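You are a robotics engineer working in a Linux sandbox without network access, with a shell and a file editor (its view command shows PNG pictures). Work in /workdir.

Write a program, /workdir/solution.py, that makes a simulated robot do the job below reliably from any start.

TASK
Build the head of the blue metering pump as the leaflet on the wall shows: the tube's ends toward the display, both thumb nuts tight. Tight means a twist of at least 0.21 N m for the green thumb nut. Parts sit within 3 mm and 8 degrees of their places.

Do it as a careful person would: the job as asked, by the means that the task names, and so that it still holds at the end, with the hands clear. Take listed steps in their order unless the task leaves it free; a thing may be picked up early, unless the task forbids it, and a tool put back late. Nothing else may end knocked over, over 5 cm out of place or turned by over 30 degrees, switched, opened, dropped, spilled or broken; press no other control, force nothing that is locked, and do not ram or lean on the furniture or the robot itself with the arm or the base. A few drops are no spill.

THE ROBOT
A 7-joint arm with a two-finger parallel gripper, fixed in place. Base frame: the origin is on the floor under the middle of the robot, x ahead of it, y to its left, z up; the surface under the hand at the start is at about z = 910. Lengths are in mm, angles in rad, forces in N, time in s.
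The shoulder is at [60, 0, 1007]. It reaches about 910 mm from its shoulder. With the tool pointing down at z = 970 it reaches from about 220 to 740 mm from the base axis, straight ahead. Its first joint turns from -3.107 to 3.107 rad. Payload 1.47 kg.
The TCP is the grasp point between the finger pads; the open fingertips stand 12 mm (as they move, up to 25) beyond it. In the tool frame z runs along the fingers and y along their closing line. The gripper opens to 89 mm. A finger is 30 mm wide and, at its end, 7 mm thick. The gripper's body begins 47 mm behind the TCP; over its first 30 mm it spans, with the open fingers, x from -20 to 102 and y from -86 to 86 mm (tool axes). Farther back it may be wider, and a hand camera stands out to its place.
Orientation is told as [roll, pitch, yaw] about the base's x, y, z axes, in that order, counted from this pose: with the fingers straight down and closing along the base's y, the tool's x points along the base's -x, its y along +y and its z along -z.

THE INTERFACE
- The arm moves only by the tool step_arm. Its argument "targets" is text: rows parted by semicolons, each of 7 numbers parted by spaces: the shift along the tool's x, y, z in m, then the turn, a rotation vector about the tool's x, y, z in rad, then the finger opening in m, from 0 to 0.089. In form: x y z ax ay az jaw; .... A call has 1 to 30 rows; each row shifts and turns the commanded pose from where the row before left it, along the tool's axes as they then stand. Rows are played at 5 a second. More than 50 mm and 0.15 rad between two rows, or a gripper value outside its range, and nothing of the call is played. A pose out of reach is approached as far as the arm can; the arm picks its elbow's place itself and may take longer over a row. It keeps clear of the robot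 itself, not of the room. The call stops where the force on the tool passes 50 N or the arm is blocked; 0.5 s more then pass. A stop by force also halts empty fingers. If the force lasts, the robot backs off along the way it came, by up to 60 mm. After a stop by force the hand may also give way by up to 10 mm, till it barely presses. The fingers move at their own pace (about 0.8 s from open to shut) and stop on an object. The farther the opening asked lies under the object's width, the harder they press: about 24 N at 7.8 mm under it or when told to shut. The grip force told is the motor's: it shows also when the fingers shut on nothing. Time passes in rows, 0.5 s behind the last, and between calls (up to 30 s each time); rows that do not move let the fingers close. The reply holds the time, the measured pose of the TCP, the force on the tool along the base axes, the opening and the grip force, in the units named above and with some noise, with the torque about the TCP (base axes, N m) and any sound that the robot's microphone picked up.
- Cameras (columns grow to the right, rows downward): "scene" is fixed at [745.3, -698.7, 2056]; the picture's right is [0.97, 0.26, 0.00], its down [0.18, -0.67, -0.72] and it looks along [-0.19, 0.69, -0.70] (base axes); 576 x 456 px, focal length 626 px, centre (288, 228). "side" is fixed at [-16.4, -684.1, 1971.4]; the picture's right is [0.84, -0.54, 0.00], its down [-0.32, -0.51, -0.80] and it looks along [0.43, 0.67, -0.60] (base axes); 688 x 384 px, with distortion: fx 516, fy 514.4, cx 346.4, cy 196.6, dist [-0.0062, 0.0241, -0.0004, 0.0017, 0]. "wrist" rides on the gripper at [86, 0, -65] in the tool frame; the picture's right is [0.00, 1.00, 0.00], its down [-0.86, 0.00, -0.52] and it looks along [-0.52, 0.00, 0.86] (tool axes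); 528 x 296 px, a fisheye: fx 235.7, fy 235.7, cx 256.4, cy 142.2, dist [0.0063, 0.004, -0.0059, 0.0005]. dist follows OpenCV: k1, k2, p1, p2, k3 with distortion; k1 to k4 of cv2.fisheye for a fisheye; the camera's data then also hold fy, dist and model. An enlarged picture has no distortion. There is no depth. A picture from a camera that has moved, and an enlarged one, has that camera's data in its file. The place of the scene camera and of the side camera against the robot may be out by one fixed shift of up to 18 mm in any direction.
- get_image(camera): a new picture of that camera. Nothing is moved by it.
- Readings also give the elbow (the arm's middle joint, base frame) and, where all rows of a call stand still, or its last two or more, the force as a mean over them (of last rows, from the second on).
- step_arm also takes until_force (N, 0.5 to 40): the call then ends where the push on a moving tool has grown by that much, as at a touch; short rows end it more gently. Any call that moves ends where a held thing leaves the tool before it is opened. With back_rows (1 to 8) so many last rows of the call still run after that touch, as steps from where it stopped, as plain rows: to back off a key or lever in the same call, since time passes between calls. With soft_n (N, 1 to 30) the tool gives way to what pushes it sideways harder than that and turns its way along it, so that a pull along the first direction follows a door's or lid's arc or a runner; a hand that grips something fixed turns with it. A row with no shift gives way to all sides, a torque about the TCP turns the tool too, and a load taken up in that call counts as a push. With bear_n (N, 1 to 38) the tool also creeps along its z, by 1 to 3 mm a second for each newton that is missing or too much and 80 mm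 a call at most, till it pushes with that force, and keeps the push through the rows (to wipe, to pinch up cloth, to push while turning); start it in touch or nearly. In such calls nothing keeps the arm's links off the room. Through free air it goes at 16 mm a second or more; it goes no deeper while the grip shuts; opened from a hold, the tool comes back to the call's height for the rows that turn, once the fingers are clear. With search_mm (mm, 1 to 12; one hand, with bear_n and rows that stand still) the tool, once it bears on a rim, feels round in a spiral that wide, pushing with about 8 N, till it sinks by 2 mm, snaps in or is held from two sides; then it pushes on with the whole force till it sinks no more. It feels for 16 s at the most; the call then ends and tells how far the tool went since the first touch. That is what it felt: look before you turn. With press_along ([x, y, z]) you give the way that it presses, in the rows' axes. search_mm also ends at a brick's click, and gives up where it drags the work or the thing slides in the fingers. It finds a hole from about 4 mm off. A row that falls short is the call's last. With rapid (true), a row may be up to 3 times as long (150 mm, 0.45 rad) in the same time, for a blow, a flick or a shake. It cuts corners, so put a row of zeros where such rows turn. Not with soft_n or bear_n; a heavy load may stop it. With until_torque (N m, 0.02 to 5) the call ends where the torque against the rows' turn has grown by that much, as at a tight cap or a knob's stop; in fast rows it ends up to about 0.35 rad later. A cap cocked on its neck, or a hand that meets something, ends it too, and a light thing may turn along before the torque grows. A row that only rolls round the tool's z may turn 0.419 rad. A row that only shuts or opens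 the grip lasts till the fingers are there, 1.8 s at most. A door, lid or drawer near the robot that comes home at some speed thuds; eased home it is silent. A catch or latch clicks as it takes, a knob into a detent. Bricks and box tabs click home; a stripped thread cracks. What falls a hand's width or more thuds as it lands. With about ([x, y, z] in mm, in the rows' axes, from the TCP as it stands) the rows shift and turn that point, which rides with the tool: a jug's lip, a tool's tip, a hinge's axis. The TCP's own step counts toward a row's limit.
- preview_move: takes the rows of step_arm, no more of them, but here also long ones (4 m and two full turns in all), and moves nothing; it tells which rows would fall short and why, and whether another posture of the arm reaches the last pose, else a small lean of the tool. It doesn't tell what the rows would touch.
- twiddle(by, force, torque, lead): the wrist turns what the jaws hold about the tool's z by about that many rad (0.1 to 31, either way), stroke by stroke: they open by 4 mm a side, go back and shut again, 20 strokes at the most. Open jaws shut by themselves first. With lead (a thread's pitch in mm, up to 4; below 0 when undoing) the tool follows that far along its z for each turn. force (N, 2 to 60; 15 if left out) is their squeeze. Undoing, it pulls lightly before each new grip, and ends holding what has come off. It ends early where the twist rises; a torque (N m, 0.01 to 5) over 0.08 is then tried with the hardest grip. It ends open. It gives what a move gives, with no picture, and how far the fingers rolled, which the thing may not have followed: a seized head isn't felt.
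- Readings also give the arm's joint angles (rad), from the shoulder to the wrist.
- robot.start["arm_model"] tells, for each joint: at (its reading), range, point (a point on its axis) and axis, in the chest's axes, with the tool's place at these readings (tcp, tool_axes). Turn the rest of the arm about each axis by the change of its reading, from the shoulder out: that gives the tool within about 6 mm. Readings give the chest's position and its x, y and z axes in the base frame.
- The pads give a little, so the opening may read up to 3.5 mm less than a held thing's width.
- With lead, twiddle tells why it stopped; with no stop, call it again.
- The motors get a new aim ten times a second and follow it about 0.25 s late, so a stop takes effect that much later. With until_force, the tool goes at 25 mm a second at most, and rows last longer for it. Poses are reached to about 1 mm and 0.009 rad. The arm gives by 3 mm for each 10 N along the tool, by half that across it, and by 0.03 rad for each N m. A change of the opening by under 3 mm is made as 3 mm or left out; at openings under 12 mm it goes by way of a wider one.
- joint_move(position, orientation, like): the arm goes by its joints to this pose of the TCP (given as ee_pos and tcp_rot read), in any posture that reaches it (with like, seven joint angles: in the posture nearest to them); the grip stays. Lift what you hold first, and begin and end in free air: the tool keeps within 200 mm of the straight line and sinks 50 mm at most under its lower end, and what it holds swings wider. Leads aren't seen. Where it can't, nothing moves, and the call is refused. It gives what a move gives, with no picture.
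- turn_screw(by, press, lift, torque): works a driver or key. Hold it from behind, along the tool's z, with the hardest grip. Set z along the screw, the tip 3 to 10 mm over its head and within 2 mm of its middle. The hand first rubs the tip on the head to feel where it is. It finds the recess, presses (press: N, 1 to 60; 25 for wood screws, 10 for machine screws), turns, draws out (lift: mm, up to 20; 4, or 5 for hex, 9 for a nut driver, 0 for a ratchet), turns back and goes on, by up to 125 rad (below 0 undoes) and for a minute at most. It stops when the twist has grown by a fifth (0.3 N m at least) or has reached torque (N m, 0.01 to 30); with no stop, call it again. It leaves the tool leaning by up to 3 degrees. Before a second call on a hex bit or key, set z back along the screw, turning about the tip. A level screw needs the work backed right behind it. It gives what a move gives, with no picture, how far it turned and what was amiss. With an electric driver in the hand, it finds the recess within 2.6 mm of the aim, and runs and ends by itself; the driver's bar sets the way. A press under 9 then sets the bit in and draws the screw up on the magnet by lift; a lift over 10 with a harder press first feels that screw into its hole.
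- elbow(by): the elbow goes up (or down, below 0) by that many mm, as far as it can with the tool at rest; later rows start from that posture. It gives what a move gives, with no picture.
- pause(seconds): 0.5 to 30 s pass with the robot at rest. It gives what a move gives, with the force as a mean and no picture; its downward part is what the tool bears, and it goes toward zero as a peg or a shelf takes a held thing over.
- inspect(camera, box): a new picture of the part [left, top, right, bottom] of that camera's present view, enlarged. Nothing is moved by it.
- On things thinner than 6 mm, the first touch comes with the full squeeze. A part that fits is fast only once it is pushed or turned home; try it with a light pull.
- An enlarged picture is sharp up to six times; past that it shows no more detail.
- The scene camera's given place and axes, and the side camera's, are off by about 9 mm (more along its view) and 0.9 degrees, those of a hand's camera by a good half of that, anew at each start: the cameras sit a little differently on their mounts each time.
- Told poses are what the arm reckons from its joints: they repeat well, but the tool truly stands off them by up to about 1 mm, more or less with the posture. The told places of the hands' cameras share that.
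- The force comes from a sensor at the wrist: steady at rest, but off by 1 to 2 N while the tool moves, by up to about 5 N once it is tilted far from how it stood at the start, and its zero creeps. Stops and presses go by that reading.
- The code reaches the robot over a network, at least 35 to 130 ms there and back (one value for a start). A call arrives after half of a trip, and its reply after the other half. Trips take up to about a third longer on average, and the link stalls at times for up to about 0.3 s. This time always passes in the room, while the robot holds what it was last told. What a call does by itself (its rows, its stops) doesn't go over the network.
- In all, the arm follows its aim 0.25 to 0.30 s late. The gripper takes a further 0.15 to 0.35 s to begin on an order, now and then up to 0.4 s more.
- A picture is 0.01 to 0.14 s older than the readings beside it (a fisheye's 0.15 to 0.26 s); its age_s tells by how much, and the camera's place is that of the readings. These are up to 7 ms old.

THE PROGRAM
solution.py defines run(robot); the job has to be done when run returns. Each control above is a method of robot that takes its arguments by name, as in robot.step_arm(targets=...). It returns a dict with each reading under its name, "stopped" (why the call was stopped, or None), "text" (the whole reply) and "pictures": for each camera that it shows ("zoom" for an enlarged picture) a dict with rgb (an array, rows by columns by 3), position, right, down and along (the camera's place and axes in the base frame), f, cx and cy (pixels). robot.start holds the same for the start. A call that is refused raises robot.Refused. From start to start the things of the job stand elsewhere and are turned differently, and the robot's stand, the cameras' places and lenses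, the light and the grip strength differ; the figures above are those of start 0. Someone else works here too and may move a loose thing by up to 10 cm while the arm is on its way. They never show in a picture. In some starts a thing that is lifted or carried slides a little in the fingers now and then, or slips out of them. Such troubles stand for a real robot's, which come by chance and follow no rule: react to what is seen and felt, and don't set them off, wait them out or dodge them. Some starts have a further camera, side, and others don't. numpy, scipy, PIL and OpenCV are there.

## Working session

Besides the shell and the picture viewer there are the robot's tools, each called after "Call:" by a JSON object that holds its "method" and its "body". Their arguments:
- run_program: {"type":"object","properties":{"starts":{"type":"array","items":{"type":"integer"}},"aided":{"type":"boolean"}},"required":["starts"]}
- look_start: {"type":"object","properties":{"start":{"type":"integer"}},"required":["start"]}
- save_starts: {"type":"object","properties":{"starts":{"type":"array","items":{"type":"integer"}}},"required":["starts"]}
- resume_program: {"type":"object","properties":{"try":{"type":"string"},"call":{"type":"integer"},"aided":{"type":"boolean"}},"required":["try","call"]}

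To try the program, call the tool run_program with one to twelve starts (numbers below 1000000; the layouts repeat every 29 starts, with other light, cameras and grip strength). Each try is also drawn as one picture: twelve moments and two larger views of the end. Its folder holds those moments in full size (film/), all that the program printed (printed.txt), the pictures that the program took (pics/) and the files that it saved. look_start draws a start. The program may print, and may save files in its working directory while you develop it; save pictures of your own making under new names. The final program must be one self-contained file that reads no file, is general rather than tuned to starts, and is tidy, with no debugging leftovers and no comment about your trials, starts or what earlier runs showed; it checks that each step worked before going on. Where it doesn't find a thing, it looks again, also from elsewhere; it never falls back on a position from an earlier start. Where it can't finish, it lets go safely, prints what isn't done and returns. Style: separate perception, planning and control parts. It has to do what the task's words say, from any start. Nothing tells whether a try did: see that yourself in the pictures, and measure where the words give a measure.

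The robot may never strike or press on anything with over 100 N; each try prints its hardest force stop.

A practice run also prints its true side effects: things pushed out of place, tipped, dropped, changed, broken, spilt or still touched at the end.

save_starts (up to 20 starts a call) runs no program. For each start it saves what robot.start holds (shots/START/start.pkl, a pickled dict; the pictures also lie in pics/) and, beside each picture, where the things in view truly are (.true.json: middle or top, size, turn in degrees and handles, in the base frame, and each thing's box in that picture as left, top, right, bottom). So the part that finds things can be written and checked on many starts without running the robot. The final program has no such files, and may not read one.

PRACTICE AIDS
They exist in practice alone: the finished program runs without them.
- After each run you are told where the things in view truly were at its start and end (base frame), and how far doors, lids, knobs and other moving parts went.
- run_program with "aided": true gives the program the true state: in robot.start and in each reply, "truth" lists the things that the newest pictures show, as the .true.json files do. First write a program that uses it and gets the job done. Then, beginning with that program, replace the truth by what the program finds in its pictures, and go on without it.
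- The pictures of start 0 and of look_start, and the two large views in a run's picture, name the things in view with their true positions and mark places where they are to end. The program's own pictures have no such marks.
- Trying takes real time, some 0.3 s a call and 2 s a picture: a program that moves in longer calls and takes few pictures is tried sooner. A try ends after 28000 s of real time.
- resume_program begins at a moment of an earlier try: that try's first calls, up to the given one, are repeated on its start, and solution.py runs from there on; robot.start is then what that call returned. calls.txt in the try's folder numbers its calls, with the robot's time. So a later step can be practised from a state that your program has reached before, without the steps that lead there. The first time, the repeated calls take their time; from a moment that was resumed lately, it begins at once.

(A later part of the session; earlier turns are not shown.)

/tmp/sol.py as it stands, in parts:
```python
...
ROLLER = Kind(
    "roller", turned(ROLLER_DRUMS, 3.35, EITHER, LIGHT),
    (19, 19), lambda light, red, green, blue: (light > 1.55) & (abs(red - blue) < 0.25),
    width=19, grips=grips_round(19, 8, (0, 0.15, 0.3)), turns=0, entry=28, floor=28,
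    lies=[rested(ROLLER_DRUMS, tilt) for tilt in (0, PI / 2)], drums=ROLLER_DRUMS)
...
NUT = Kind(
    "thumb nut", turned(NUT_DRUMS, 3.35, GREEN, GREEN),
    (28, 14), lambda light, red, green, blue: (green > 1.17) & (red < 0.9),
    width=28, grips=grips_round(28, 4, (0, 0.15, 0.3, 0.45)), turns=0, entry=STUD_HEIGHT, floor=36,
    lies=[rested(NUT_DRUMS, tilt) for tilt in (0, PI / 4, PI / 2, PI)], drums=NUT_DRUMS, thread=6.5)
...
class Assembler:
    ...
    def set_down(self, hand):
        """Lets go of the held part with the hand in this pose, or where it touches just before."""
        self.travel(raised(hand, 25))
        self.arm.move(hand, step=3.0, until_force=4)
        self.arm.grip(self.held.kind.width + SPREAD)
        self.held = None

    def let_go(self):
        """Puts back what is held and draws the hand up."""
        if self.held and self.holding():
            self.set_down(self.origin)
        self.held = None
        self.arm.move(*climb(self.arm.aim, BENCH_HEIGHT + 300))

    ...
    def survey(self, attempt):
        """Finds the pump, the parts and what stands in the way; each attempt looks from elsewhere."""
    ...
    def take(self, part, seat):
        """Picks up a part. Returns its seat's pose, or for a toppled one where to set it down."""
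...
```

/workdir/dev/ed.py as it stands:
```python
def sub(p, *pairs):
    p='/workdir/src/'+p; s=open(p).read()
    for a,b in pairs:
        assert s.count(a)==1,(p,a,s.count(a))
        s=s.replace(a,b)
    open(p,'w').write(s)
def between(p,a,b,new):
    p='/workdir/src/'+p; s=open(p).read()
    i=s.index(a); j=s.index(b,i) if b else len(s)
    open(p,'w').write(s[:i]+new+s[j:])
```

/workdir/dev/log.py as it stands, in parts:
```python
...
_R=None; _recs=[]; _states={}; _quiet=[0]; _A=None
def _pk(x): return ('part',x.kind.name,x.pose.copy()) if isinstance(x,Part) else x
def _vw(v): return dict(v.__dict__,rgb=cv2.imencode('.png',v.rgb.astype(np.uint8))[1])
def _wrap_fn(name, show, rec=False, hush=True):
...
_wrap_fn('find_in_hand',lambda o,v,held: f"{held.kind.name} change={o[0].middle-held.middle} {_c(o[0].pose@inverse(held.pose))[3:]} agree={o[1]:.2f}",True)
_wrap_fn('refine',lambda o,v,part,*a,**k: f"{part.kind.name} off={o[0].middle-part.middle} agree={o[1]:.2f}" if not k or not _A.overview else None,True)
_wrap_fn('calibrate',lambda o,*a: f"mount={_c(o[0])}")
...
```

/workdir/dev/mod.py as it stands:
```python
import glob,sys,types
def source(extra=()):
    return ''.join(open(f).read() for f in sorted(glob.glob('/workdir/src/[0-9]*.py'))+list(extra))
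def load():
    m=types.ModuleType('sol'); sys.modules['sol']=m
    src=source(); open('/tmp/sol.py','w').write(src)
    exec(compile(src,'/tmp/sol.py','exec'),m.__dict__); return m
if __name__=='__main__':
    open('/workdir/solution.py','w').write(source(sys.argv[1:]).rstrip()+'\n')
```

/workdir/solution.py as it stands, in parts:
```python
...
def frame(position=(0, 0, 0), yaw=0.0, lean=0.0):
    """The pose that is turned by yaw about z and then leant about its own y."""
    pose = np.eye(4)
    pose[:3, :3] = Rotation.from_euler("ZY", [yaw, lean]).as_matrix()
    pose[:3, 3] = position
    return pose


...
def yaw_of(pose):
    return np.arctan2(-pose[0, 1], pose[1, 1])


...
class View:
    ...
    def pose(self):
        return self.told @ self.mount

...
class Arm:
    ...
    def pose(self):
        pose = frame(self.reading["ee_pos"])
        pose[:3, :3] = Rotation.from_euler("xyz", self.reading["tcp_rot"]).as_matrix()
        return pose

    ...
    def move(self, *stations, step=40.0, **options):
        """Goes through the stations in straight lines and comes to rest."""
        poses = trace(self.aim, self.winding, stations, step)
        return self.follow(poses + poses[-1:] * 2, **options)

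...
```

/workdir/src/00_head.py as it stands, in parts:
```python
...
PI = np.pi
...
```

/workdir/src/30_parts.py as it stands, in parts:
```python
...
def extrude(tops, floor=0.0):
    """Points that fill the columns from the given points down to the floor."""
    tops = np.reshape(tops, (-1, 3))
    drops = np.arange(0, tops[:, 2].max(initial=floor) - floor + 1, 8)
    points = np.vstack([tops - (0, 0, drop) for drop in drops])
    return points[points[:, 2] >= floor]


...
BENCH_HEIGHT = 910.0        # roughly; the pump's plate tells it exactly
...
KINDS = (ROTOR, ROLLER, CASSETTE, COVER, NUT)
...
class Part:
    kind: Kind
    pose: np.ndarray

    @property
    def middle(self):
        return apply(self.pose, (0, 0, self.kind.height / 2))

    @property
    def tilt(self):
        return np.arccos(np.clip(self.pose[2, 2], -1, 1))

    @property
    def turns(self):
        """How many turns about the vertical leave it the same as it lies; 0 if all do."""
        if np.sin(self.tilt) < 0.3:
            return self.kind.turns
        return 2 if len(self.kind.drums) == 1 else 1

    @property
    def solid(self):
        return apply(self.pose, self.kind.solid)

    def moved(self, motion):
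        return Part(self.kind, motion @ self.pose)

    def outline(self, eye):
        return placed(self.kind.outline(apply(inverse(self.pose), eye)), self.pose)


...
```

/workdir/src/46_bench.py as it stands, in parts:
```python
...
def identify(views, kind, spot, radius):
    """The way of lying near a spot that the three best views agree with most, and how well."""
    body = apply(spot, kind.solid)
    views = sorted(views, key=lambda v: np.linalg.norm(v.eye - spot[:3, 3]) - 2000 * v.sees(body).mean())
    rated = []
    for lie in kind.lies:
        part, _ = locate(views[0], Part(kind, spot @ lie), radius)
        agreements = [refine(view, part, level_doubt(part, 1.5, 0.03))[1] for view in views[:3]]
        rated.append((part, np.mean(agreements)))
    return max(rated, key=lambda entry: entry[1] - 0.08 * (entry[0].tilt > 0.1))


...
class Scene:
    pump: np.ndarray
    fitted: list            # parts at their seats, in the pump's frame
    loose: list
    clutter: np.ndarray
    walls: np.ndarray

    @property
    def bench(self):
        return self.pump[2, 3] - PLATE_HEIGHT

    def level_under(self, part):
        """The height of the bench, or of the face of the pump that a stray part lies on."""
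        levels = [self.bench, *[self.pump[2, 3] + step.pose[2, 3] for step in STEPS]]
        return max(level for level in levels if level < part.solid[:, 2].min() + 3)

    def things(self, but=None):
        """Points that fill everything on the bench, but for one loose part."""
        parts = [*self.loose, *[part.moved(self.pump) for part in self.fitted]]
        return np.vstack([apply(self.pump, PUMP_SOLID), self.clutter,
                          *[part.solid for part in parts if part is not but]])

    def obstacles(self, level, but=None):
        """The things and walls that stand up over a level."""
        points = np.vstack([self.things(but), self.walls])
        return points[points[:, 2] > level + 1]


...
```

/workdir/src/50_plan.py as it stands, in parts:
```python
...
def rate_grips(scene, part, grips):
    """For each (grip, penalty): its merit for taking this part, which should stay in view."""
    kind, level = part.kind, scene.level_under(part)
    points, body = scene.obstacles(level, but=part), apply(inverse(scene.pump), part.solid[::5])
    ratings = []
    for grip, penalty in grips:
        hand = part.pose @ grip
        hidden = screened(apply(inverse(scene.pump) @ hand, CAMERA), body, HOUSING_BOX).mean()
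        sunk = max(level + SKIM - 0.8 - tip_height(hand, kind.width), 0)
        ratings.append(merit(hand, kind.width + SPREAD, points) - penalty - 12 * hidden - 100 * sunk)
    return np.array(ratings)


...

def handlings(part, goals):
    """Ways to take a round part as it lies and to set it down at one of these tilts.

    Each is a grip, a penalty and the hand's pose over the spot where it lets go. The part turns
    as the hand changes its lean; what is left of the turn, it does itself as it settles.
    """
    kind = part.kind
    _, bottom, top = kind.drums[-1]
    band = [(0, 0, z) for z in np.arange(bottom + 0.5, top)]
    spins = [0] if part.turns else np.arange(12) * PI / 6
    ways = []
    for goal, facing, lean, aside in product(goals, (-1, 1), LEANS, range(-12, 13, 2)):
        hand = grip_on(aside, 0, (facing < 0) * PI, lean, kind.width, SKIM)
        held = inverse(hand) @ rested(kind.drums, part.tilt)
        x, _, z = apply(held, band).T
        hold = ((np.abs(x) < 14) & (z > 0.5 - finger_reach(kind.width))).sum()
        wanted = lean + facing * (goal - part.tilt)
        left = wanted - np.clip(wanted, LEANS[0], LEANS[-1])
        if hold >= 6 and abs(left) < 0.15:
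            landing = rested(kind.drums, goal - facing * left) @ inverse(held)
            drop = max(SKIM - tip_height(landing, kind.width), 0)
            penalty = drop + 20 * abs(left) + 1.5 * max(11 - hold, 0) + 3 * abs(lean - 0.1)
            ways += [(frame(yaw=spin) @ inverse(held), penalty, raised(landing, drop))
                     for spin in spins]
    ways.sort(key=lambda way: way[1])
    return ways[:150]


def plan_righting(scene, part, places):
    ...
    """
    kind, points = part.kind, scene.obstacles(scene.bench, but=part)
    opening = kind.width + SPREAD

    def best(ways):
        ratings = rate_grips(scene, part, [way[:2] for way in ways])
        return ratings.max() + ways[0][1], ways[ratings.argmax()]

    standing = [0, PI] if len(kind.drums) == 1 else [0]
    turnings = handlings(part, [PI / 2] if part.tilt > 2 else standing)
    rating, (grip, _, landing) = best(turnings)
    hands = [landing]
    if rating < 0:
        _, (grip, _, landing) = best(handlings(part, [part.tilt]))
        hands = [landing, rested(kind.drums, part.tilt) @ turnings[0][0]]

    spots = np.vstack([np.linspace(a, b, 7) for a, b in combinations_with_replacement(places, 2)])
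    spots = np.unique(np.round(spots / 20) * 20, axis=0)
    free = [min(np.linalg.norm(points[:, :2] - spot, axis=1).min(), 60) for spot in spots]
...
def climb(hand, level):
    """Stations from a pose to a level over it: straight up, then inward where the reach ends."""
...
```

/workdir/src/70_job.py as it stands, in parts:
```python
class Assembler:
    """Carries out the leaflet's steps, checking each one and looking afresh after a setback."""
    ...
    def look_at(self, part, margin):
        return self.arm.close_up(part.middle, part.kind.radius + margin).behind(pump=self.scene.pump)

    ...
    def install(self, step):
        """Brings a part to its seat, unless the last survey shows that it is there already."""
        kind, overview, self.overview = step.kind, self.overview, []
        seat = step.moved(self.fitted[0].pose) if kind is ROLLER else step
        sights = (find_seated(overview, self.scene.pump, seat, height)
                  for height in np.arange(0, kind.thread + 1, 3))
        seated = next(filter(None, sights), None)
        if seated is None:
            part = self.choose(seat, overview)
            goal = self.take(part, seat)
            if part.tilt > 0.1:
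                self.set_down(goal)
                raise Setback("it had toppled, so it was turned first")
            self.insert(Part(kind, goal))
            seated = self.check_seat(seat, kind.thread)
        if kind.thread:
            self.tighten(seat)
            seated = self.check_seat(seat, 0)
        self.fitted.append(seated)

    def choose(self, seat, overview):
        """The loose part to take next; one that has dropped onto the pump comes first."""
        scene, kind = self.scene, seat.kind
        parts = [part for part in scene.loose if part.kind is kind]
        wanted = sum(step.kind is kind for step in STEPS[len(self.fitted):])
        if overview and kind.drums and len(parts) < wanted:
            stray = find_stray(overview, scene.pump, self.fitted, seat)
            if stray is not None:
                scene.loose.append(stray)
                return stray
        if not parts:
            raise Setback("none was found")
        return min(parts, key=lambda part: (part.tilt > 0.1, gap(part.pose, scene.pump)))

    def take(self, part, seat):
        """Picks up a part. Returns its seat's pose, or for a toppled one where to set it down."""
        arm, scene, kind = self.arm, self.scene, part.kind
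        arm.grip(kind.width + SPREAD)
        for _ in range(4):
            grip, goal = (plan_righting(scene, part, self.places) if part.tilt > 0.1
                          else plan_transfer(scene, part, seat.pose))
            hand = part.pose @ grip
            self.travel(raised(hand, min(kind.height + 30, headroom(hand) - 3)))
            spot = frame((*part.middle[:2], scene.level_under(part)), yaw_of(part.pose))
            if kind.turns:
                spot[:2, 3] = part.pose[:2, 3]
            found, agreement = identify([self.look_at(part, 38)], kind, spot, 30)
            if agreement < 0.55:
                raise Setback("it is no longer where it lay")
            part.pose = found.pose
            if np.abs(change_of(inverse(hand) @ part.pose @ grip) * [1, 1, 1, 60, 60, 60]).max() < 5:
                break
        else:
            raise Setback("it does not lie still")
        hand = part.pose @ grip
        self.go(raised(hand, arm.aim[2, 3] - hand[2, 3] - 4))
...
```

```bash
cd /workdir/dev; python3 - <<'E'
from ed import *
sub('30_parts.py',
('''    drops = np.arange(0, tops[:, 2].max(initial=floor) - floor + 1, 8)
    points = np.vstack([tops - (0, 0, drop) for drop in drops])
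    return points[points[:, 2] >= floor]
''','''    drops = np.arange(0, tops[:, 2].max(initial=floor) - floor + 8, 8)
    points = np.vstack([tops - (0, 0, drop) for drop in drops])
    return np.maximum(points[points[:, 2] > floor - 6], (-np.inf, -np.inf, floor))
'''),
('''    kind: Kind
    pose: np.ndarray
''','''    kind: Kind
    pose: np.ndarray
    level: float = 0.0      # for a loose part: the height of the bench or face that it lies on
'''),
('return Part(self.kind, motion @ self.pose)','return Part(self.kind, motion @ self.pose, self.level)'),
('''    @property
    def solid(self):''','''    @property
    def spot(self):
        """The pose on its level over which it lies."""
        x, y, _ = self.middle if self.kind.drums else self.pose[:3, 3]
        return frame((x, y, self.level), yaw_of(self.pose))

    @property
    def solid(self):'''),
('''    def tilt(self):
        return np.arccos(np.clip(self.pose[2, 2], -1, 1))
''','''    def tilt(self):
        return np.arccos(np.clip(self.pose[2, 2], -1, 1))

    @property
    def toppled(self):
        return self.tilt > 0.1
'''))
between('46_bench.py','    def level_under','    def things(','')
sub('46_bench.py',('Part(kind, spot @ lie), radius)','Part(kind, spot @ lie, spot[2, 3]), radius)'),('(entry[0].tilt > 0.1)','entry[0].toppled'))
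sub('50_plan.py',('''    kind, level = part.kind, scene.level_under(part)
''','''    kind, level = part.kind, part.level
'''),('''    ways.sort(key=lambda way: way[1])
    return ways[:150]
''','''    return sorted(ways, key=lambda way: way[1])
'''))
sub('70_job.py',
('''            spot = frame((*part.middle[:2], scene.level_under(part)), yaw_of(part.pose))
            if kind.turns:
                spot[:2, 3] = part.pose[:2, 3]
            found, agreement = identify([self.look_at(part, 38)], kind, spot, 30)
''','''            found, agreement = identify([self.look_at(part, 38)], kind, part.spot, 30)
'''),
('            if part.tilt > 0.1:','            if part.toppled:'),
('(part.tilt > 0.1, gap','(part.toppled, gap'),
('self.places) if part.tilt > 0.1','self.places) if part.toppled'))
s=open('log.py').read().replace('scene.level_under(part)','part.level').replace("return ('part',x.kind.name,x.pose.copy()) if","return ('part',x.kind.name,x.pose.copy()) if")
s=s.replace("def _vw(v): return dict(v.__dict__,","def _vw(v): return dict(v.__dict__,")
open('log.py','w').write(s)
E
cat > res.py <<'E'
"""python3 res.py run call [extra.py]: builds solution.py for resuming that run at that call."""
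import sys,pickle,numpy as np,mod
run,call=sys.argv[1],int(sys.argv[2])
st=pickle.load(open(f'/workdir/runs/{run}/states.pkl','rb'))
k=max(n for n in st if n<=call); s=st[k][2]
first=st[min(n for n in st if st[n][2]['scene'])][2]
places=s.get('places') or [p[2][:2,3] for p in first['scene'][1]]
txt=f'''
_N0={call}
_init=Assembler.__init__
def _preset(self,robot):
    _init(self,robot)
    K={{k.name:k for k in KINDS}}
    self.fitted=[Part(K[n],np.array(T)) for n,T in {[(p[1],p[2].tolist()) for p in s['fitted']]}]
    self.places=[np.array(p) for p in {[np.array(p).tolist() for p in places]}]
    self.arm.move(*climb(self.arm.aim, BENCH_HEIGHT + 300))
Assembler.__init__=_preset
'''
open('/tmp/res_part.py','w').write(txt)
open('/workdir/solution.py','w').write(mod.source(['/tmp/res_part.py',*sys.argv[3:],'/workdir/dev/log.py']))
print('fitted',[p[1] for p in s['fitted']])
E
python3 t17.py | tail -16; python3 res.py 023_start12 94
```

```text
023_start12 cassette [492.52 364.93 925.35] 0 77
023_start12 cover [611.44 307.8  931.73] 0 -82
023_start12 thumb nut [692.28 170.26 918.34] 0 0
023_start12 thumb nut [652.55  63.69 918.35] 0 0
9 10.281917333602905
023_start6 thumb nut [689.6  101.31 923.97] 90 -6
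    [684.4 101.8 940.4 y174 l37] [474.7 340.0 940.4 y180 l37] 4.912117004394531 0.6393036109071488 -0.6866814977779043
9 9.930257797241211
023_start12 roller [423.53  76.03 919.63] 90 -90
    [423.6 87.0 940.9 y-90 l-26] [579.6 160.0 937.2 y180 l60] 2.1230180263519287 15.0 -0.2987283502380089
023_start12 roller [476.35 -80.16 919.09] 0 0
    [468.6 -82.2 943.4 y15 l-0] 0.6849966049194336 0.7739811927040705
023_start12 cassette [492.63 364.6  925.01] 0 77
023_start12 cover [611.05 307.19 931.47] 0 -82
023_start12 thumb nut [691.51 169.58 918.05] 0 0
023_start12 thumb nut [652.2   63.49 918.04] 0 0
fitted ['rotor', 'roller', 'roller']
```

Call:
{"method": "resume_program", "body": {"try": "023_start12", "call": 94}}

```text
start 12: the program ran to its end; ended at 878 s after 256 calls; force stops 0; side effects: none; picture: runs/027_start12/film.png
truly, at the start (base frame, mm): yellow pump rotor middle [360.0, 188.0, 924.0], turned -126.0 degrees; pump roller middle [458.0, 238.0, 919.0], turned -73.0 degrees; pump roller middle [506.0, -61.0, 919.0], turned 66.0 degrees; pump roller middle [437.0, -7.0, 919.0], turned 65.0 degrees; pump roller middle [360.0, 54.0, 919.0], turned 146.0 degrees; red tube cassette middle [492.0, 366.0, 925.0], turned 77.0 degrees; clear pump cover middle [612.0, 309.0, 931.0], turned -82.0 degrees; green thumb nut middle [692.0, 170.0, 918.0], turned -152.0 degrees; green thumb nut middle [653.0, 64.0, 918.0], turned 69.0 degrees; metering pump middle [515.0, 120.0, 971.0], turned -90.0 degrees; cover rest middle [612.0, 309.0, 919.0], turned -82.0 degrees; kitchen scale tare button middle [714.0, 265.0, 929.0], slid to -0.0 (shut 0.0, open 2.0); medium measuring cylinder middle [750.0, 80.0, 1010.0], turned -90.0 degrees
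truly, at the end (base frame, mm): yellow pump rotor middle [515.0, 120.0, 992.0], turned -90.0 degrees; pump roller middle [537.0, 119.0, 997.0], turned -108.0 degrees; pump roller middle [493.0, 119.0, 997.0], turned 130.0 degrees; pump roller middle [515.0, 142.0, 997.0], turned -113.0 degrees; pump roller middle [515.0, 98.0, 997.0], turned 102.0 degrees; red tube cassette middle [517.0, 120.0, 993.0], turned -90.0 degrees; clear pump cover middle [514.0, 120.0, 1011.0], turned -90.0 degrees; green thumb nut middle [515.0, 173.0, 1022.0], turned -48.0 degrees; green thumb nut middle [515.0, 67.0, 1022.0], turned 89.0 degrees; metering pump middle [515.0, 120.0, 971.0], turned -90.0 degrees; medium measuring cylinder middle [750.0, 80.0, 1010.0], turned -90.0 degrees; cover rest middle [612.0, 309.0, 919.0], turned -82.0 degrees; kitchen scale tare button middle [714.0, 265.0, 929.0], slid to -0.0 (shut 0.0, open 2.0); leaflet middle [945.0, 235.0, 1285.0], turned -90.0 degrees; kitchen scale middle [800.0, 320.0, 919.0], turned -90.0 degrees; reagent bottle cap middle [900.0, 60.0, 1040.0], turned -98.0 degrees
truly, parts that move: kitchen scale tare button slides from 0 (shut) to 2 (open) mm: -0 at the start, -0 to -0 on the way, -0 at the end
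roller: it had toppled, so it was turned first | roller: it slipped out of the fingers | The pump head is built.
```

```bash
cd /workdir; grep -v "fit: plate\|calibrate" runs/027_start12/log.txt | cut -c1-250 | head -60
```

```text
#96 t=153.0 survey  at [421.3 82.6 1210.1 y-169 l-0]
  #132 map_bench: pump [514.5 119.3 977.9 y-0 l-0] rol[423.8 74.3 919.4 y-0 l90]; rol[505.8 -60.5 918.9 y-0 l-0]; cas[492.6 364.8 925.0 y77 l-0]; cov[611.0 308.4 930.9 y-82 l-0]; thu[692.0 170.0 917.9 y0 l-0]; thu[652.1 63.6 917.9 y0 l-0]
#132 t=188.9 install roller at [492.6 108.2 1128.3 y-57 l0]
  #132 refine: roller off=[ 0.2  -0.2   0.02] agree=0.23
  #132 refine: roller off=[0. 0. 0.] agree=0.00
  #132 refine: roller off=[ 0.14 -0.21 -0.04] agree=0.19
  #132 refine: roller off=[0.04 0.16 0.03] agree=0.32
  #132 refine: roller off=[0. 0. 0.] agree=0.00
  #132 refine: roller off=[ 0.4  -0.11 -0.03] agree=0.29
  #132 refine: roller off=[ 0.19  0.08 -0.01] agree=0.36
  #132 refine: roller off=[-0.33  0.14 -0.02] agree=0.35
  #132 refine: roller off=[-0.24 -0.17 -0.02] agree=0.21
  #132 refine: roller off=[0.27 0.01 0.01] agree=0.33
  #132 refine: roller off=[ 0.33  0.19 -0.07] agree=0.23
  #132 refine: roller off=[ 0.16  0.39 -0.03] agree=0.15
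  #133 plan_transfer: hand=[505.8 -60.5 943.2 y180 l0] wind=0.13 head=339 room=15.0 seat=[492.5 119.4 1021.2 y-120 l0]
  #135 identify: roller off=[ 0.47 -0.78] at [506.23 -61.24 918.9 ] tilt=0 agree=0.84
  #138 refine: roller off=[-0.1  -0.23  0.13] agree=0.72
#139 t=213.8 insert roller at [506.3 -61.2 943.1 y180 l0]
  #142 find_in_hand: roller change=[-0.13 -0.31  0.06] [ 0.   -0.05 -0.  ] agree=0.70
  #149 refine: roller off=[ 0.07 -0.25 -0.  ] agree=0.99
#149 t=227.8 install roller at [492.7 119.5 1083.0 y-120 l0]
  #150 plan_righting: hand=[405.6 74.5 939.6 y180 l14] wind=-0.22 room=10.3 land=[380.0 21.7 939.8 y-90 l14] wind=1.50 room=15.0
  #152 identify: roller off=[-9.08 -0.19] at [423.77  74.18 919.54] tilt=90 agree=0.79
  #155 refine: roller off=[-0.29  0.17  0.01] agree=0.94
#156 t=242.5 set_down  at [405.8 74.6 940.1 y-180 l14]
roller: it had toppled, so it was turned first
#159 t=251.0 let_go  at [379.9 21.5 939.9 y-90 l14]
#160 t=253.7 survey  at [380.5 21.8 1210.4 y-90 l14]
  #195 map_bench: pump [514.6 119.2 978.0 y-0 l-0] rol[379.1 37.9 919.6 y-88 l90]; cas[492.9 365.0 925.0 y77 l-0]; cov[611.2 307.3 931.2 y-82 l0]; thu[691.8 169.5 918.0 y-0 l0]; thu[652.2 63.2 918.0 y0 l-0]
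#195 t=290.8 install roller at [490.4 112.5 1124.7 y-56 l0]
  #195 refine: roller off=[-0.22  0.23 -0.03] agree=0.36
  #195 refine: roller off=[0. 0. 0.] agree=0.00
  #195 refine: roller off=[-0.   -0.09 -0.02] agree=0.15
  #195 refine: roller off=[-0.01  0.16  0.03] agree=0.21
  #195 refine: roller off=[ 0.14 -0.31 -0.03] agree=0.24
  #195 refine: roller off=[-0.28  0.09 -0.  ] agree=0.26
  #195 refine: roller off=[0. 0. 0.] agree=0.00
  #195 refine: roller off=[-0.09  0.21 -0.04] agree=0.29
  #195 refine: roller off=[-0.08 -0.18  0.  ] agree=0.21
  #195 refine: roller off=[-0.11 -0.03 -0.02] agree=0.28
  #195 refine: roller off=[ 0.23  0.3  -0.05] agree=0.21
  #195 refine: roller off=[-0.03 -0.15  0.01] agree=0.27
  #196 plan_righting: hand=[379.4 26.9 940.8 y92 l-26] wind=-1.62 room=15.0 land=[469.8 -37.7 937.1 y-120 l60] wind=1.14 room=15.0
  #199 identify: roller off=[0.66 9.16] at [379.74  38.08 919.59] tilt=90 agree=0.95
  #202 refine: roller off=[-0.12  0.72 -0.19] agree=0.71
#203 t=319.9 set_down  at [379.4 26.9 940.6 y89 l-26]
  #204 t=326.1 step  STOP=stopped in row 26: the held thing left the tool  [462.1, -32.2, 978.0] w=8.0 F=[-0.4, 0.3, -0.2]
roller: it slipped out of the fingers
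#204 t=326.1 let_go  at [462.1 -32.2 978.0 y-133 l52]
#205 t=328.5 survey  at [462.3 -31.8 1210.1 y-133 l52]
  #240 map_bench: pump [514.7 119.3 977.9 y-0 l-0] rol[429.4 -59.2 918.9 y0 l-0]; cas[493.2 365.4 924.9 y77 l0]; cov[609.4 308.5 931.1 y-82 l0]; thu[692.4 170.0 917.9 y0 l-0]; thu[652.6 63.3 917.8 y0 l-0]
#240 t=364.3 install roller at [489.6 113.0 1124.4 y-56 l0]
  #240 refine: roller off=[0.08 0.67 0.03] agree=0.28
  #240 refine: roller off=[0. 0. 0.] agree=0.00
  #240 refine: roller off=[-0.12 -0.12 -0.04] agree=0.23
  #240 refine: roller off=[ 0.07 -0.25 -0.06] agree=0.27
  #240 refine: roller off=[0. 0. 0.] agree=0.00
  #240 refine: roller off=[ 0.14 -0.15 -0.  ] agree=0.16
  #240 refine: roller off=[0.04 0.01 0.  ] agree=0.15
```

```bash
cd /workdir/dev; python3 - <<'E'
from ed import *
sub('50_plan.py',
('''    standing = [0, PI] if len(kind.drums) == 1 else [0]
    turnings = handlings(part, [PI / 2] if part.tilt > 2 else standing)
''','''    turnings = handlings(part, next_tilts(part))
'''),
('def handlings(','''def next_tilts(part):
    """The tilts that take a toppled part a quarter turn at most toward standing."""
    if part.tilt > 0.75 * PI:
        return [PI / 2]
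    return [0, PI] if len(part.kind.drums) == 1 else [0]


def handlings('''))
s=open('log.py').read()
s=s.replace('''if not k or not _A.overview else None,True)''',''',True)
_f=find_seated
def find_seated(views,pump,seat,height):
    if len(views)==1: return _f(views,pump,seat,height)
    _quiet[0]+=1
    try: out=_f(views,pump,seat,height)
    finally: _quiet[0]-=1
    if out: print('  ALREADY SEATED',seat.kind.name,height)
    return out''')
open('log.py','w').write(s)
E
cat > e2.py <<'E'

def run(robot):
    global next_tilts
    A=Assembler(robot); real=next_tilts; top=Part.toppled
    def turn(part):
        try:
            goal=A.take(part,Part(part.kind,frame((0,22,10))))
            if not part.toppled: print('was upright'); A.let_go(); return
            A.set_down(goal); A.scene.loose.append(Part(part.kind,frame((*goal[:2,3],A.scene.bench))))
        except Setback as s: print('setback',s)
        try: A.let_go()
        except Setback as s: print('setback2',s); A.held=None
    def state(): print('STATE',[(p.kind.name[:3],round(np.degrees(p.tilt))) for p in A.scene.loose if p.kind.drums and (p.tilt>0.1 or p.kind is NUT)],len(A.scene.loose))
    A.survey(0)
    next_tilts=lambda part:[part.tilt+PI/2]; Part.toppled=property(lambda s:True)
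    near=lambda kind:sorted([p for p in A.scene.loose if p.kind is kind],key=lambda p:np.linalg.norm(p.middle[:2]-(480,100)))
    for p in near(NUT)+near(ROLLER)[:1]: turn(p)
    Part.toppled=top; A.survey(1); state(); Part.toppled=property(lambda s:True)
    for p in [p for p in near(NUT) if 1.4<p.tilt<1.7][:1]: turn(p)
    next_tilts=real; Part.toppled=top
    for k in range(6):
        A.survey(1); state()
        ps=[p for p in A.scene.loose if p.toppled]
        if not ps: break
        for p in ps: turn(p)
E
python3 mod.py /workdir/dev/e2.py /workdir/dev/log.py
```

```text
(no output)
```

Call:
{"method": "run_program", "body": {"starts": [0,1,3,5,7]}}

```text
start 0: the program ran to its end; ended at 350 s after 207 calls; force stops 0; side effects: none; picture: runs/028_start0/film.png
truly, at the start (base frame, mm): yellow pump rotor middle [412.0, 350.0, 924.0], turned 43.0 degrees; pump roller middle [457.0, 104.0, 919.0], turned -21.0 degrees; pump roller middle [312.0, 78.0, 919.0], turned -62.0 degrees; pump roller middle [274.0, 333.0, 919.0], turned 169.0 degrees; pump roller middle [547.0, 19.0, 919.0], turned 140.0 degrees; red tube cassette middle [458.0, 492.0, 925.0], turned 81.0 degrees; clear pump cover middle [635.0, 305.0, 931.0], turned -92.0 degrees; green thumb nut middle [368.0, 218.0, 918.0], turned -67.0 degrees; green thumb nut middle [390.0, 138.0, 918.0], turned -67.0 degrees; dirty beaker middle [580.0, -90.0, 946.0], turned -30.0 degrees
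truly, at the end (base frame, mm): yellow pump rotor middle [412.0, 350.0, 924.0], turned 43.0 degrees; pump roller middle [496.0, 77.0, 919.0], turned -74.0 degrees; pump roller middle [312.0, 78.0, 919.0], turned -62.0 degrees; pump roller middle [274.0, 333.0, 919.0], turned 169.0 degrees; pump roller middle [547.0, 19.0, 919.0], turned 140.0 degrees; red tube cassette middle [458.0, 492.0, 925.0], turned 81.0 degrees; clear pump cover middle [635.0, 305.0, 931.0], turned -92.0 degrees; green thumb nut middle [303.0, 294.0, 918.0], turned -70.0 degrees; green thumb nut middle [400.0, 100.0, 918.0], turned -73.0 degrees; metering pump middle [515.0, 220.0, 971.0], turned -90.0 degrees; cover rest middle [635.0, 305.0, 919.0], turned -92.0 degrees; medium measuring cylinder middle [750.0, 180.0, 1010.0], turned -90.0 degrees; kitchen scale tare button middle [714.0, 365.0, 929.0], slid to -0.0 (shut 0.0, open 2.0); dirty beaker middle [580.0, -90.0, 946.0], turned -30.0 degrees; top wide drawer middle [472.0, 225.0, 752.0], slid to 0.0 (shut 0.0, open 420.0); reagent bottle cap middle [900.0, 160.0, 1040.0], turned -98.0 degrees
truly, parts that move: kitchen scale tare button slides from 0 (shut) to 2 (open) mm: -0 at the start, -0 to -0 on the way, -0 at the end; top wide drawer slides from 0 (shut) to 420 (open) mm: 0 at the start, 0 to 0 on the way, 0 at the end; middle wide drawer slides from 0 (shut) to 420 (open) mm: 0 at the start, 0 to 0 on the way, 0 at the end
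setback it is no longer where it lay | STATE [('rol', 90), ('thu', 0), ('thu', 90)] 9 | STATE [('rol', 90), ('thu', 0), ('thu', 90)] 9 | STATE [('thu', 0), ('thu', 0)] 9

start 1: the program ran to its end; ended at 286 s after 161 calls; force stops 0; side effects: none; picture: runs/028_start1/film.png
truly, at the start (base frame, mm): yellow pump rotor middle [146.0, 487.0, 924.0], turned 25.0 degrees; pump roller middle [253.0, 541.0, 919.0], turned -35.0 degrees; pump roller middle [355.0, 319.0, 919.0], turned -131.0 degrees; pump roller middle [502.0, 267.0, 919.0], turned -103.0 degrees; pump roller middle [338.0, 257.0, 919.0], turned 52.0 degrees; red tube cassette middle [240.0, 334.0, 925.0], turned -130.0 degrees; clear pump cover middle [272.0, 666.0, 931.0], turned -65.0 degrees; green thumb nut middle [470.0, 196.0, 918.0], turned 86.0 degrees; green thumb nut middle [402.0, 560.0, 918.0], turned -25.0 degrees; metering pump middle [350.0, 449.0, 971.0], turned -45.0 degrees
truly, at the end (base frame, mm): yellow pump rotor middle [146.0, 487.0, 924.0], turned 25.0 degrees; pump roller middle [253.0, 541.0, 919.0], turned -35.0 degrees; pump roller middle [355.0, 319.0, 919.0], turned -131.0 degrees; pump roller middle [497.0, 260.0, 919.0], turned 168.0 degrees; pump roller middle [338.0, 257.0, 919.0], turned 52.0 degrees; red tube cassette middle [240.0, 334.0, 925.0], turned -130.0 degrees; clear pump cover middle [272.0, 666.0, 931.0], turned -65.0 degrees; green thumb nut middle [502.0, 189.0, 918.0], turned 45.0 degrees; green thumb nut middle [460.0, 342.0, 918.0], turned 155.0 degrees; metering pump middle [350.0, 449.0, 971.0], turned -45.0 degrees
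truly, parts that move: kitchen scale tare button slides from 0 (shut) to 2 (open) mm: -0 at the start, -0 to -0 on the way, -0 at the end; top wide drawer slides from 0 (shut) to 420 (open) mm: 0 at the start, 0 to 0 on the way, 0 at the end
STATE [('rol', 90), ('thu', 0), ('thu', 0)] 9 | STATE [('rol', 90), ('thu', 0), ('thu', 0)] 9 | Traceback (most recent call last): | <run_path>.Setback: the hand was stopped on its way | CRASH

start 3: the program ran to its end; ended at 389 s after 219 calls; force stops 0; side effects: none; picture: runs/028_start3/film.png
truly, at the start (base frame, mm): yellow pump rotor middle [418.0, 147.0, 924.0], turned -87.0 degrees; pump roller middle [397.0, 350.0, 919.0], turned 157.0 degrees; pump roller middle [522.0, 140.0, 919.0], turned -159.0 degrees; pump roller middle [395.0, 50.0, 919.0], turned -176.0 degrees; pump roller middle [475.0, 381.0, 919.0], turned 134.0 degrees; red tube cassette middle [448.0, 482.0, 925.0], turned -28.0 degrees; clear pump cover middle [593.0, 453.0, 931.0], turned -97.0 degrees; green thumb nut middle [678.0, 117.0, 918.0], turned 9.0 degrees; green thumb nut middle [584.0, 155.0, 918.0], turned 141.0 degrees; dirty beaker middle [580.0, -40.0, 946.0], turned -30.0 degrees
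truly, at the end (base frame, mm): yellow pump rotor middle [418.0, 147.0, 924.0], turned -87.0 degrees; pump roller middle [397.0, 350.0, 919.0], turned 157.0 degrees; pump roller middle [638.0, 101.0, 919.0], turned 105.0 degrees; pump roller middle [395.0, 50.0, 919.0], turned -176.0 degrees; pump roller middle [475.0, 381.0, 919.0], turned 134.0 degrees; red tube cassette middle [448.0, 482.0, 925.0], turned -28.0 degrees; clear pump cover middle [593.0, 453.0, 931.0], turned -97.0 degrees; green thumb nut middle [657.0, 165.0, 918.0], turned 9.0 degrees; green thumb nut middle [600.0, 140.0, 918.0], turned 15.0 degrees; metering pump middle [515.0, 270.0, 971.0], turned -90.0 degrees; dirty beaker middle [580.0, -40.0, 946.0], turned -30.0 degrees; medium measuring cylinder middle [750.0, 230.0, 1010.0], turned -90.0 degrees; cover rest middle [593.0, 453.0, 919.0], turned -97.0 degrees
truly, parts that move: kitchen scale tare button slides from 0 (shut) to 2 (open) mm: -0 at the start, -0 to -0 on the way, -0 at the end; top wide drawer slides from 0 (shut) to 420 (open) mm: 0 at the start, 0 to 0 on the way, 0 at the end
setback it is no longer where it lay | STATE [('rol', 90), ('thu', 0), ('thu', 90)] 9 | STATE [('rol', 90), ('thu', 0), ('thu', 90)] 9 | STATE [('thu', 0), ('thu', 90)] 9 | Traceback (most recent call last): | <run_path>.Setback: the hand was stopped on its way | CRASH

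start 5: the program ran to its end; ended at 457 s after 257 calls; force stops 0; side effects: none; picture: runs/028_start5/film.png
truly, at the start (base frame, mm): yellow pump rotor middle [323.0, 462.0, 924.0], turned 113.0 degrees; pump roller middle [394.0, 355.0, 919.0], turned -143.0 degrees; pump roller middle [417.0, 53.0, 919.0], turned 3.0 degrees; pump roller middle [391.0, 261.0, 919.0], turned -3.0 degrees; pump roller middle [334.0, 225.0, 919.0], turned 166.0 degrees; red tube cassette middle [468.0, 468.0, 925.0], turned 33.0 degrees; clear pump cover middle [611.0, 444.0, 931.0], turned -96.0 degrees; green thumb nut middle [368.0, 123.0, 918.0], turned -28.0 degrees; green thumb nut middle [531.0, 123.0, 918.0], turned 90.0 degrees; dirty beaker middle [580.0, -40.0, 946.0], turned -30.0 degrees; metering pump middle [515.0, 270.0, 971.0], turned -90.0 degrees
truly, at the end (base frame, mm): yellow pump rotor middle [323.0, 462.0, 924.0], turned 113.0 degrees; pump roller middle [394.0, 355.0, 919.0], turned -143.0 degrees; pump roller middle [539.0, 120.0, 919.0], turned -75.0 degrees; pump roller middle [391.0, 261.0, 919.0], turned -3.0 degrees; pump roller middle [334.0, 225.0, 919.0], turned 166.0 degrees; red tube cassette middle [468.0, 468.0, 925.0], turned 33.0 degrees; clear pump cover middle [611.0, 444.0, 931.0], turned -96.0 degrees; green thumb nut middle [380.0, 181.0, 918.0], turned -135.0 degrees; green thumb nut middle [391.0, 69.0, 918.0], turned 62.0 degrees; metering pump middle [515.0, 270.0, 971.0], turned -90.0 degrees; medium measuring cylinder middle [750.0, 230.0, 1010.0], turned -90.0 degrees; cover rest middle [611.0, 444.0, 919.0], turned -96.0 degrees; kitchen scale tare button middle [714.0, 415.0, 929.0],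 slid to -0.0 (shut 0.0, open 2.0); dirty beaker middle [580.0, -40.0, 946.0], turned -30.0 degrees; top wide drawer middle [472.0, 275.0, 752.0], slid to 0.0 (shut 0.0, open 420.0); reagent bottle cap middle [900.0, 210.0, 1040.0], turned -98.0 degrees
truly, parts that move: kitchen scale tare button slides from 0 (shut) to 2 (open) mm: -0 at the start, -0 to -0 on the way, -0 at the end; top wide drawer slides from 0 (shut) to 420 (open) mm: 0 at the start, 0 to 0 on the way, 0 at the end; middle wide drawer slides from 0 (shut) to 420 (open) mm: 0 at the start, 0 to 0 on the way, 0 at the end
STATE [('rol', 90), ('thu', 90), ('thu', 90)] 9 | setback it slipped out of the fingers | STATE [('rol', 90), ('thu', 90), ('thu', 0)] 9 | STATE [('thu', 90), ('thu', 0)] 9 | STATE [('thu', 0), ('thu', 0)] 9

start 7: the program ran to its end; ended at 387 s after 215 calls; force stops 0; side effects: none; picture: runs/028_start7/film.png
truly, at the start (base frame, mm): yellow pump rotor middle [337.0, 421.0, 924.0], turned -147.0 degrees; pump roller middle [549.0, 82.0, 919.0], turned -166.0 degrees; pump roller middle [350.0, 113.0, 919.0], turned -87.0 degrees; pump roller middle [473.0, 137.0, 919.0], turned 104.0 degrees; pump roller middle [333.0, 152.0, 919.0], turned 137.0 degrees; red tube cassette middle [476.0, 461.0, 925.0], turned -96.0 degrees; clear pump cover middle [604.0, 438.0, 931.0], turned -77.0 degrees; green thumb nut middle [402.0, 281.0, 918.0], turned -59.0 degrees; green thumb nut middle [650.0, 217.0, 918.0], turned -106.0 degrees; metering pump middle [515.0, 270.0, 971.0], turned -90.0 degrees
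truly, at the end (base frame, mm): yellow pump rotor middle [337.0, 421.0, 924.0], turned -147.0 degrees; pump roller middle [549.0, 82.0, 919.0], turned -166.0 degrees; pump roller middle [350.0, 113.0, 919.0], turned -87.0 degrees; pump roller middle [459.0, 142.0, 919.0], turned 108.0 degrees; pump roller middle [333.0, 152.0, 919.0], turned 137.0 degrees; red tube cassette middle [476.0, 461.0, 925.0], turned -96.0 degrees; clear pump cover middle [604.0, 438.0, 931.0], turned -77.0 degrees; green thumb nut middle [418.0, 200.0, 918.0], turned 116.0 degrees; green thumb nut middle [560.0, 141.0, 918.0], turned -135.0 degrees; metering pump middle [515.0, 270.0, 971.0], turned -90.0 degrees; medium measuring cylinder middle [750.0, 230.0, 1010.0], turned -90.0 degrees; cover rest middle [604.0, 438.0, 919.0], turned -77.0 degrees; kitchen scale tare button middle [714.0, 415.0, 929.0], slid to -0.0 (shut 0.0, open 2.0); dirty beaker middle [580.0, -40.0, 946.0], turned -30.0 degrees; top wide drawer middle [472.0, 275.0, 752.0], slid to 0.0 (shut 0.0, open 420.0); reagent bottle cap middle [900.0, 210.0, 1040.0], turned -98.0 degrees
truly, parts that move: kitchen scale tare button slides from 0 (shut) to 2 (open) mm: -0 at the start, -0 to -0 on the way, -0 at the end; top wide drawer slides from 0 (shut) to 420 (open) mm: 0 at the start, 0 to 0 on the way, 0 at the end; middle wide drawer slides from 0 (shut) to 420 (open) mm: 0 at the start, 0 to 0 on the way, 0 at the end
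STATE [('rol', 90), ('thu', 90), ('thu', 0)] 9 | STATE [('rol', 90), ('thu', 90), ('thu', 0)] 9 | STATE [('thu', 0), ('thu', 0)] 9
```

```bash
cd /workdir; for k in 1 3 5; do echo == $k; grep -v "fit: plate\|calibrate\|let_go\|survey\|^    \|^  File\|set_down" runs/028_start$k/log.txt | sed 's/map_bench: pump.*\(thu.*thu.*\)/map \1/' | cut -c1-200; done
```

```text
== 1
  #37 map thu[401.5 560.6 917.2 y-0 l-0]; thu[469.8 196.1 917.3 y-0 l-0]
  #38 plan_righting: hand=[479.0 196.1 940.1 y180 l-32] wind=-0.44 room=15.0 land=[460.2 211.4 936.7 y150 l58] wind=-1.01 room=12.9
  #41 identify: thumb nut off=[ 0.04 -0.7 ] at [469.88 195.37 917.35] tilt=0 agree=0.97
  #44 refine: thumb nut off=[ 0.71 -0.02  0.18] agree=0.85
  #50 plan_righting: hand=[406.9 569.9 936.6 y-120 l3] wind=0.02 room=15.0 land=[454.6 330.7 936.7 y60 l3] wind=-2.79 room=8.4
  #53 identify: thumb nut off=[ 0.4  -0.94] at [401.94 559.62 917.23] tilt=0 agree=0.89
  #56 refine: thumb nut off=[-0.16  0.22 -0.07] agree=0.84
  #63 plan_righting: hand=[502.8 250.8 940.1 y90 l-26] wind=-2.09 room=15.0 land=[479.5 260.0 937.9 y180 l60] wind=-0.55 room=4.6
  #65 identify: roller off=[-0.29 -0.08] at [502.46 267.7  918.24] tilt=0 agree=0.81
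  #68 refine: roller off=[-0.1  -1.23 -0.17] agree=0.79
  #108 map thu[459.3 342.3 917.7 y-0 l-0]; thu[501.4 189.2 917.7 y0 l-0]
STATE [('rol', 90), ('thu', 0), ('thu', 0)] 9
  #143 map thu[459.2 342.2 917.9 y-0 l-0]; thu[501.5 188.9 917.9 y-0 l-0]
STATE [('rol', 90), ('thu', 0), ('thu', 0)] 9
  #144 plan_righting: hand=[487.9 260.5 940.7 y-2 l-26] wind=2.56 room=15.0 land=[479.6 260.0 937.0 y180 l60] wind=-0.55 room=15.0
  #146 identify: roller off=[-10.19  -0.74] at [497.69 259.39 919.44] tilt=90 agree=0.92
  #149 refine: roller off=[ 0.22  0.16 -0.27] agree=0.74
Traceback (most recent call last):
<run_path>.Setback: the hand was stopped on its way
CRASH
== 3
  #37 map thu[584.5 154.1 917.9 y0 l0]; thu[678.8 116.4 917.9 y0 l-0]
  #38 plan_righting: hand=[594.0 148.6 940.6 y150 l-26] wind=-0.80 room=15.0 land=[601.0 109.1 937.0 y-150 l60] wind=0.32 room=3.7
  #41 identify: thumb nut off=[ 1.17 -1.29] at [585.72 152.8  917.73] tilt=0 agree=0.95
  #44 refine: thumb nut off=[-0.06 -0.18 -0.43] agree=0.74
  #50 plan_righting: hand=[678.8 107.2 940.7 y90 l-32] wind=-1.74 room=15.0 land=[640.2 108.6 937.4 y-150 l58] wind=0.34 room=4.4
  #53 identify: thumb nut off=[-11.84  29.73] at [661.41 147.02 921.49] tilt=45 agree=0.16
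setback it is no longer where it lay
  #55 plan_righting: hand=[531.3 125.9 940.7 y120 l-26] wind=-1.31 room=15.0 land=[529.7 122.1 937.0 y-120 l60] wind=0.79 room=15.0
  #57 identify: roller off=[-0.14 -0.69] at [523.65 138.19 918.85] tilt=0 agree=0.86
  #60 refine: roller off=[ 0.07 -0.52 -0.26] agree=0.84
  #100 map thu[659.3 163.5 917.6 y-0 l0]; thu[621.8 118.5 923.8 y-151 l90]
STATE [('rol', 90), ('thu', 0), ('thu', 90)] 9
  #101 plan_righting: hand=[626.0 120.8 937.0 y-151 l3] wind=0.30 room=15.0 land=[504.7 80.0 937.0 y180 l3] wind=-0.18 room=15.0
  #103 identify: thumb nut off=[6.64 3.39] at [621.5  117.97 923.9 ] tilt=90 agree=0.78
  #106 refine: thumb nut off=[-0.09  0.05  0.05] agree=0.60
  #146 map thu[658.5 163.2 916.7 y-0 l-0]; thu[501.4 79.1 923.0 y-179 l90]
STATE [('rol', 90), ('thu', 0), ('thu', 90)] 9
  #147 plan_righting: hand=[536.4 129.1 939.5 y60 l-26] wind=-2.36 room=15.0 land=[622.3 89.8 935.9 y-150 l60] wind=0.37 room=11.8
  #150 identify: roller off=[-6.46 -7.55] at [540.02 138.8  918.08] tilt=90 agree=0.86
  #153 refine: roller off=[ 0.08  0.74 -0.37] agree=0.76
  #160 plan_righting: hand=[506.1 79.2 936.2 y-179 l3] wind=-0.16 room=15.0 land=[502.4 84.1 936.2 y-120 l3] wind=0.86 room=13.9
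  #162 identify: thumb nut off=[7.33 1.32] at [500.74  80.4  923.02] tilt=90 agree=0.80
  #165 refine: thumb nut off=[-0.03  0.31  0.05] agree=0.67
  #205 map thu[657.7 162.9 917.2 y0 l-0]; thu[499.3 79.5 923.4 y-122 l90]
STATE [('thu', 0), ('thu', 90)] 9
  #206 plan_righting: hand=[488.2 61.7 939.9 y58 l-26] wind=-2.27 room=15.0 land=[587.1 132.5 939.8 y-150 l60] wind=0.28 room=11.8
  #209 identify: thumb nut off=[3.31 6.39] at [498.41  79.07 923.26] tilt=90 agree=0.86
  #212 refine: thumb nut off=[-1.05 -0.92 -0.57] agree=0.63
  #216 t=383.9 step until_force=4 STOP=stopped in row 11: the force on the tool changed by as much as was ask  [587.8, 133.4, 942.0] w=27.1 F=[0.4, -0.3, 1.0]
Traceback (most recent call last):
<run_path>.Setback: the hand was stopped on its way
CRASH
== 5
  #37 map thu[367.8 123.1 917.6 y-0 l0]; thu[530.6 123.6 917.7 y-0 l-0]
  #38 plan_righting: hand=[538.5 119.0 940.5 y150 l-32] wind=-0.77 room=15.0 land=[528.6 100.2 937.1 y-120 l58] wind=0.84 room=9.7
  #41 identify: thumb nut off=[ 0.43 -0.89] at [531.01 122.69 917.65] tilt=0 agree=0.92
  #44 refine: thumb nut off=[ 0.65 -0.14  0.17] agree=0.89
  #50 plan_righting: hand=[378.7 123.1 940.3 y180 l-26] wind=-0.37 room=15.0 land=[410.9 161.0 936.7 y-60 l60] wind=1.66 room=10.9
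  #52 identify: thumb nut off=[-0.47 -0.56] at [367.3  122.49 917.75] tilt=0 agree=0.95
  #55 refine: thumb nut off=[0.48 0.3  0.19] agree=0.79
  #61 plan_righting: hand=[433.4 53.8 940.4 y-180 l-26] wind=-0.14 room=15.0 land=[370.3 102.2 938.3 y-60 l60] wind=1.78 room=8.2
  #64 identify: roller off=[ 0.32 -0.87] at [416.72  52.88 918.84] tilt=0 agree=0.86
  #67 refine: roller off=[ 0.73  0.01 -0.05] agree=0.95
  #68 plan_route: top=978 room=5.1
  #107 map thu[409.6 184.8 923.9 y-61 l90]; thu[537.5 122.9 923.9 y-121 l90]
STATE [('rol', 90), ('thu', 90), ('thu', 90)] 9
  #108 plan_righting: hand=[539.7 126.5 938.3 y-121 l9] wind=0.77 room=15.0 land=[504.2 100.0 938.3 y180 l9] wind=-0.22 room=15.0
  #110 identify: thumb nut off=[3.95 5.76] at [537.42 121.74 924.03] tilt=90 agree=0.78
  #113 refine: thumb nut off=[-0.05  0.06 -0.03] agree=0.65
  #115 t=218.1 step  STOP=stopped in row 11: the held thing left the tool  [505.4, 101.0, 977.7] w=17.7 F=[0.0, -0.1, -0.3]
setback it slipped out of the fingers
  #151 map thu[409.5 184.0 923.9 y-59 l90]; thu[390.9 69.6 917.7 y-0 l-0]
STATE [('rol', 90), ('thu', 90), ('thu', 0)] 9
  #152 plan_righting: hand=[360.1 107.4 940.5 y121 l-26] wind=-1.37 room=15.0 land=[529.8 102.3 936.8 y-120 l60] wind=0.83 room=8.9
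  #155 identify: roller off=[-4.66  6.93] at [354.32 115.94 919.32] tilt=90 agree=0.86
  #158 refine: roller off=[0.03 0.24 0.02] agree=0.73
  LOW ELBOW 160 [84.0, -287.1, 1083.2]
  #164 plan_righting: hand=[420.3 165.8 940.5 y121 l-32] wind=-1.47 room=-0.6 land=[360.0 181.2 940.5 y-90 l-32] wind=1.03 room=15.0
  #167 identify: thumb nut off=[-3.59  6.62] at [409.96 183.71 923.98] tilt=90 agree=0.93
  #170 refine: thumb nut off=[-0.22  0.29 -0.02] agree=0.73
  #211 map thu[359.0 159.3 924.0 y90 l90]; thu[390.7 70.1 917.8 y-0 l-0]
STATE [('thu', 90), ('thu', 0)] 9
  #212 plan_righting: hand=[358.9 180.2 940.5 y-90 l-26] wind=1.03 room=15.0 land=[387.5 167.1 940.4 y-60 l60] wind=1.62 room=10.6
  #214 identify: thumb nut off=[ 0.76 -7.71] at [359.79 159.57 923.91] tilt=90 agree=0.83
  #217 refine: thumb nut off=[-0.14  0.95 -0.12] agree=0.56
  #257 map thu[379.7 180.9 918.2 y0 l0]; thu[390.8 69.9 918.1 y-0 l-0]
STATE [('thu', 0), ('thu', 0)] 9
```

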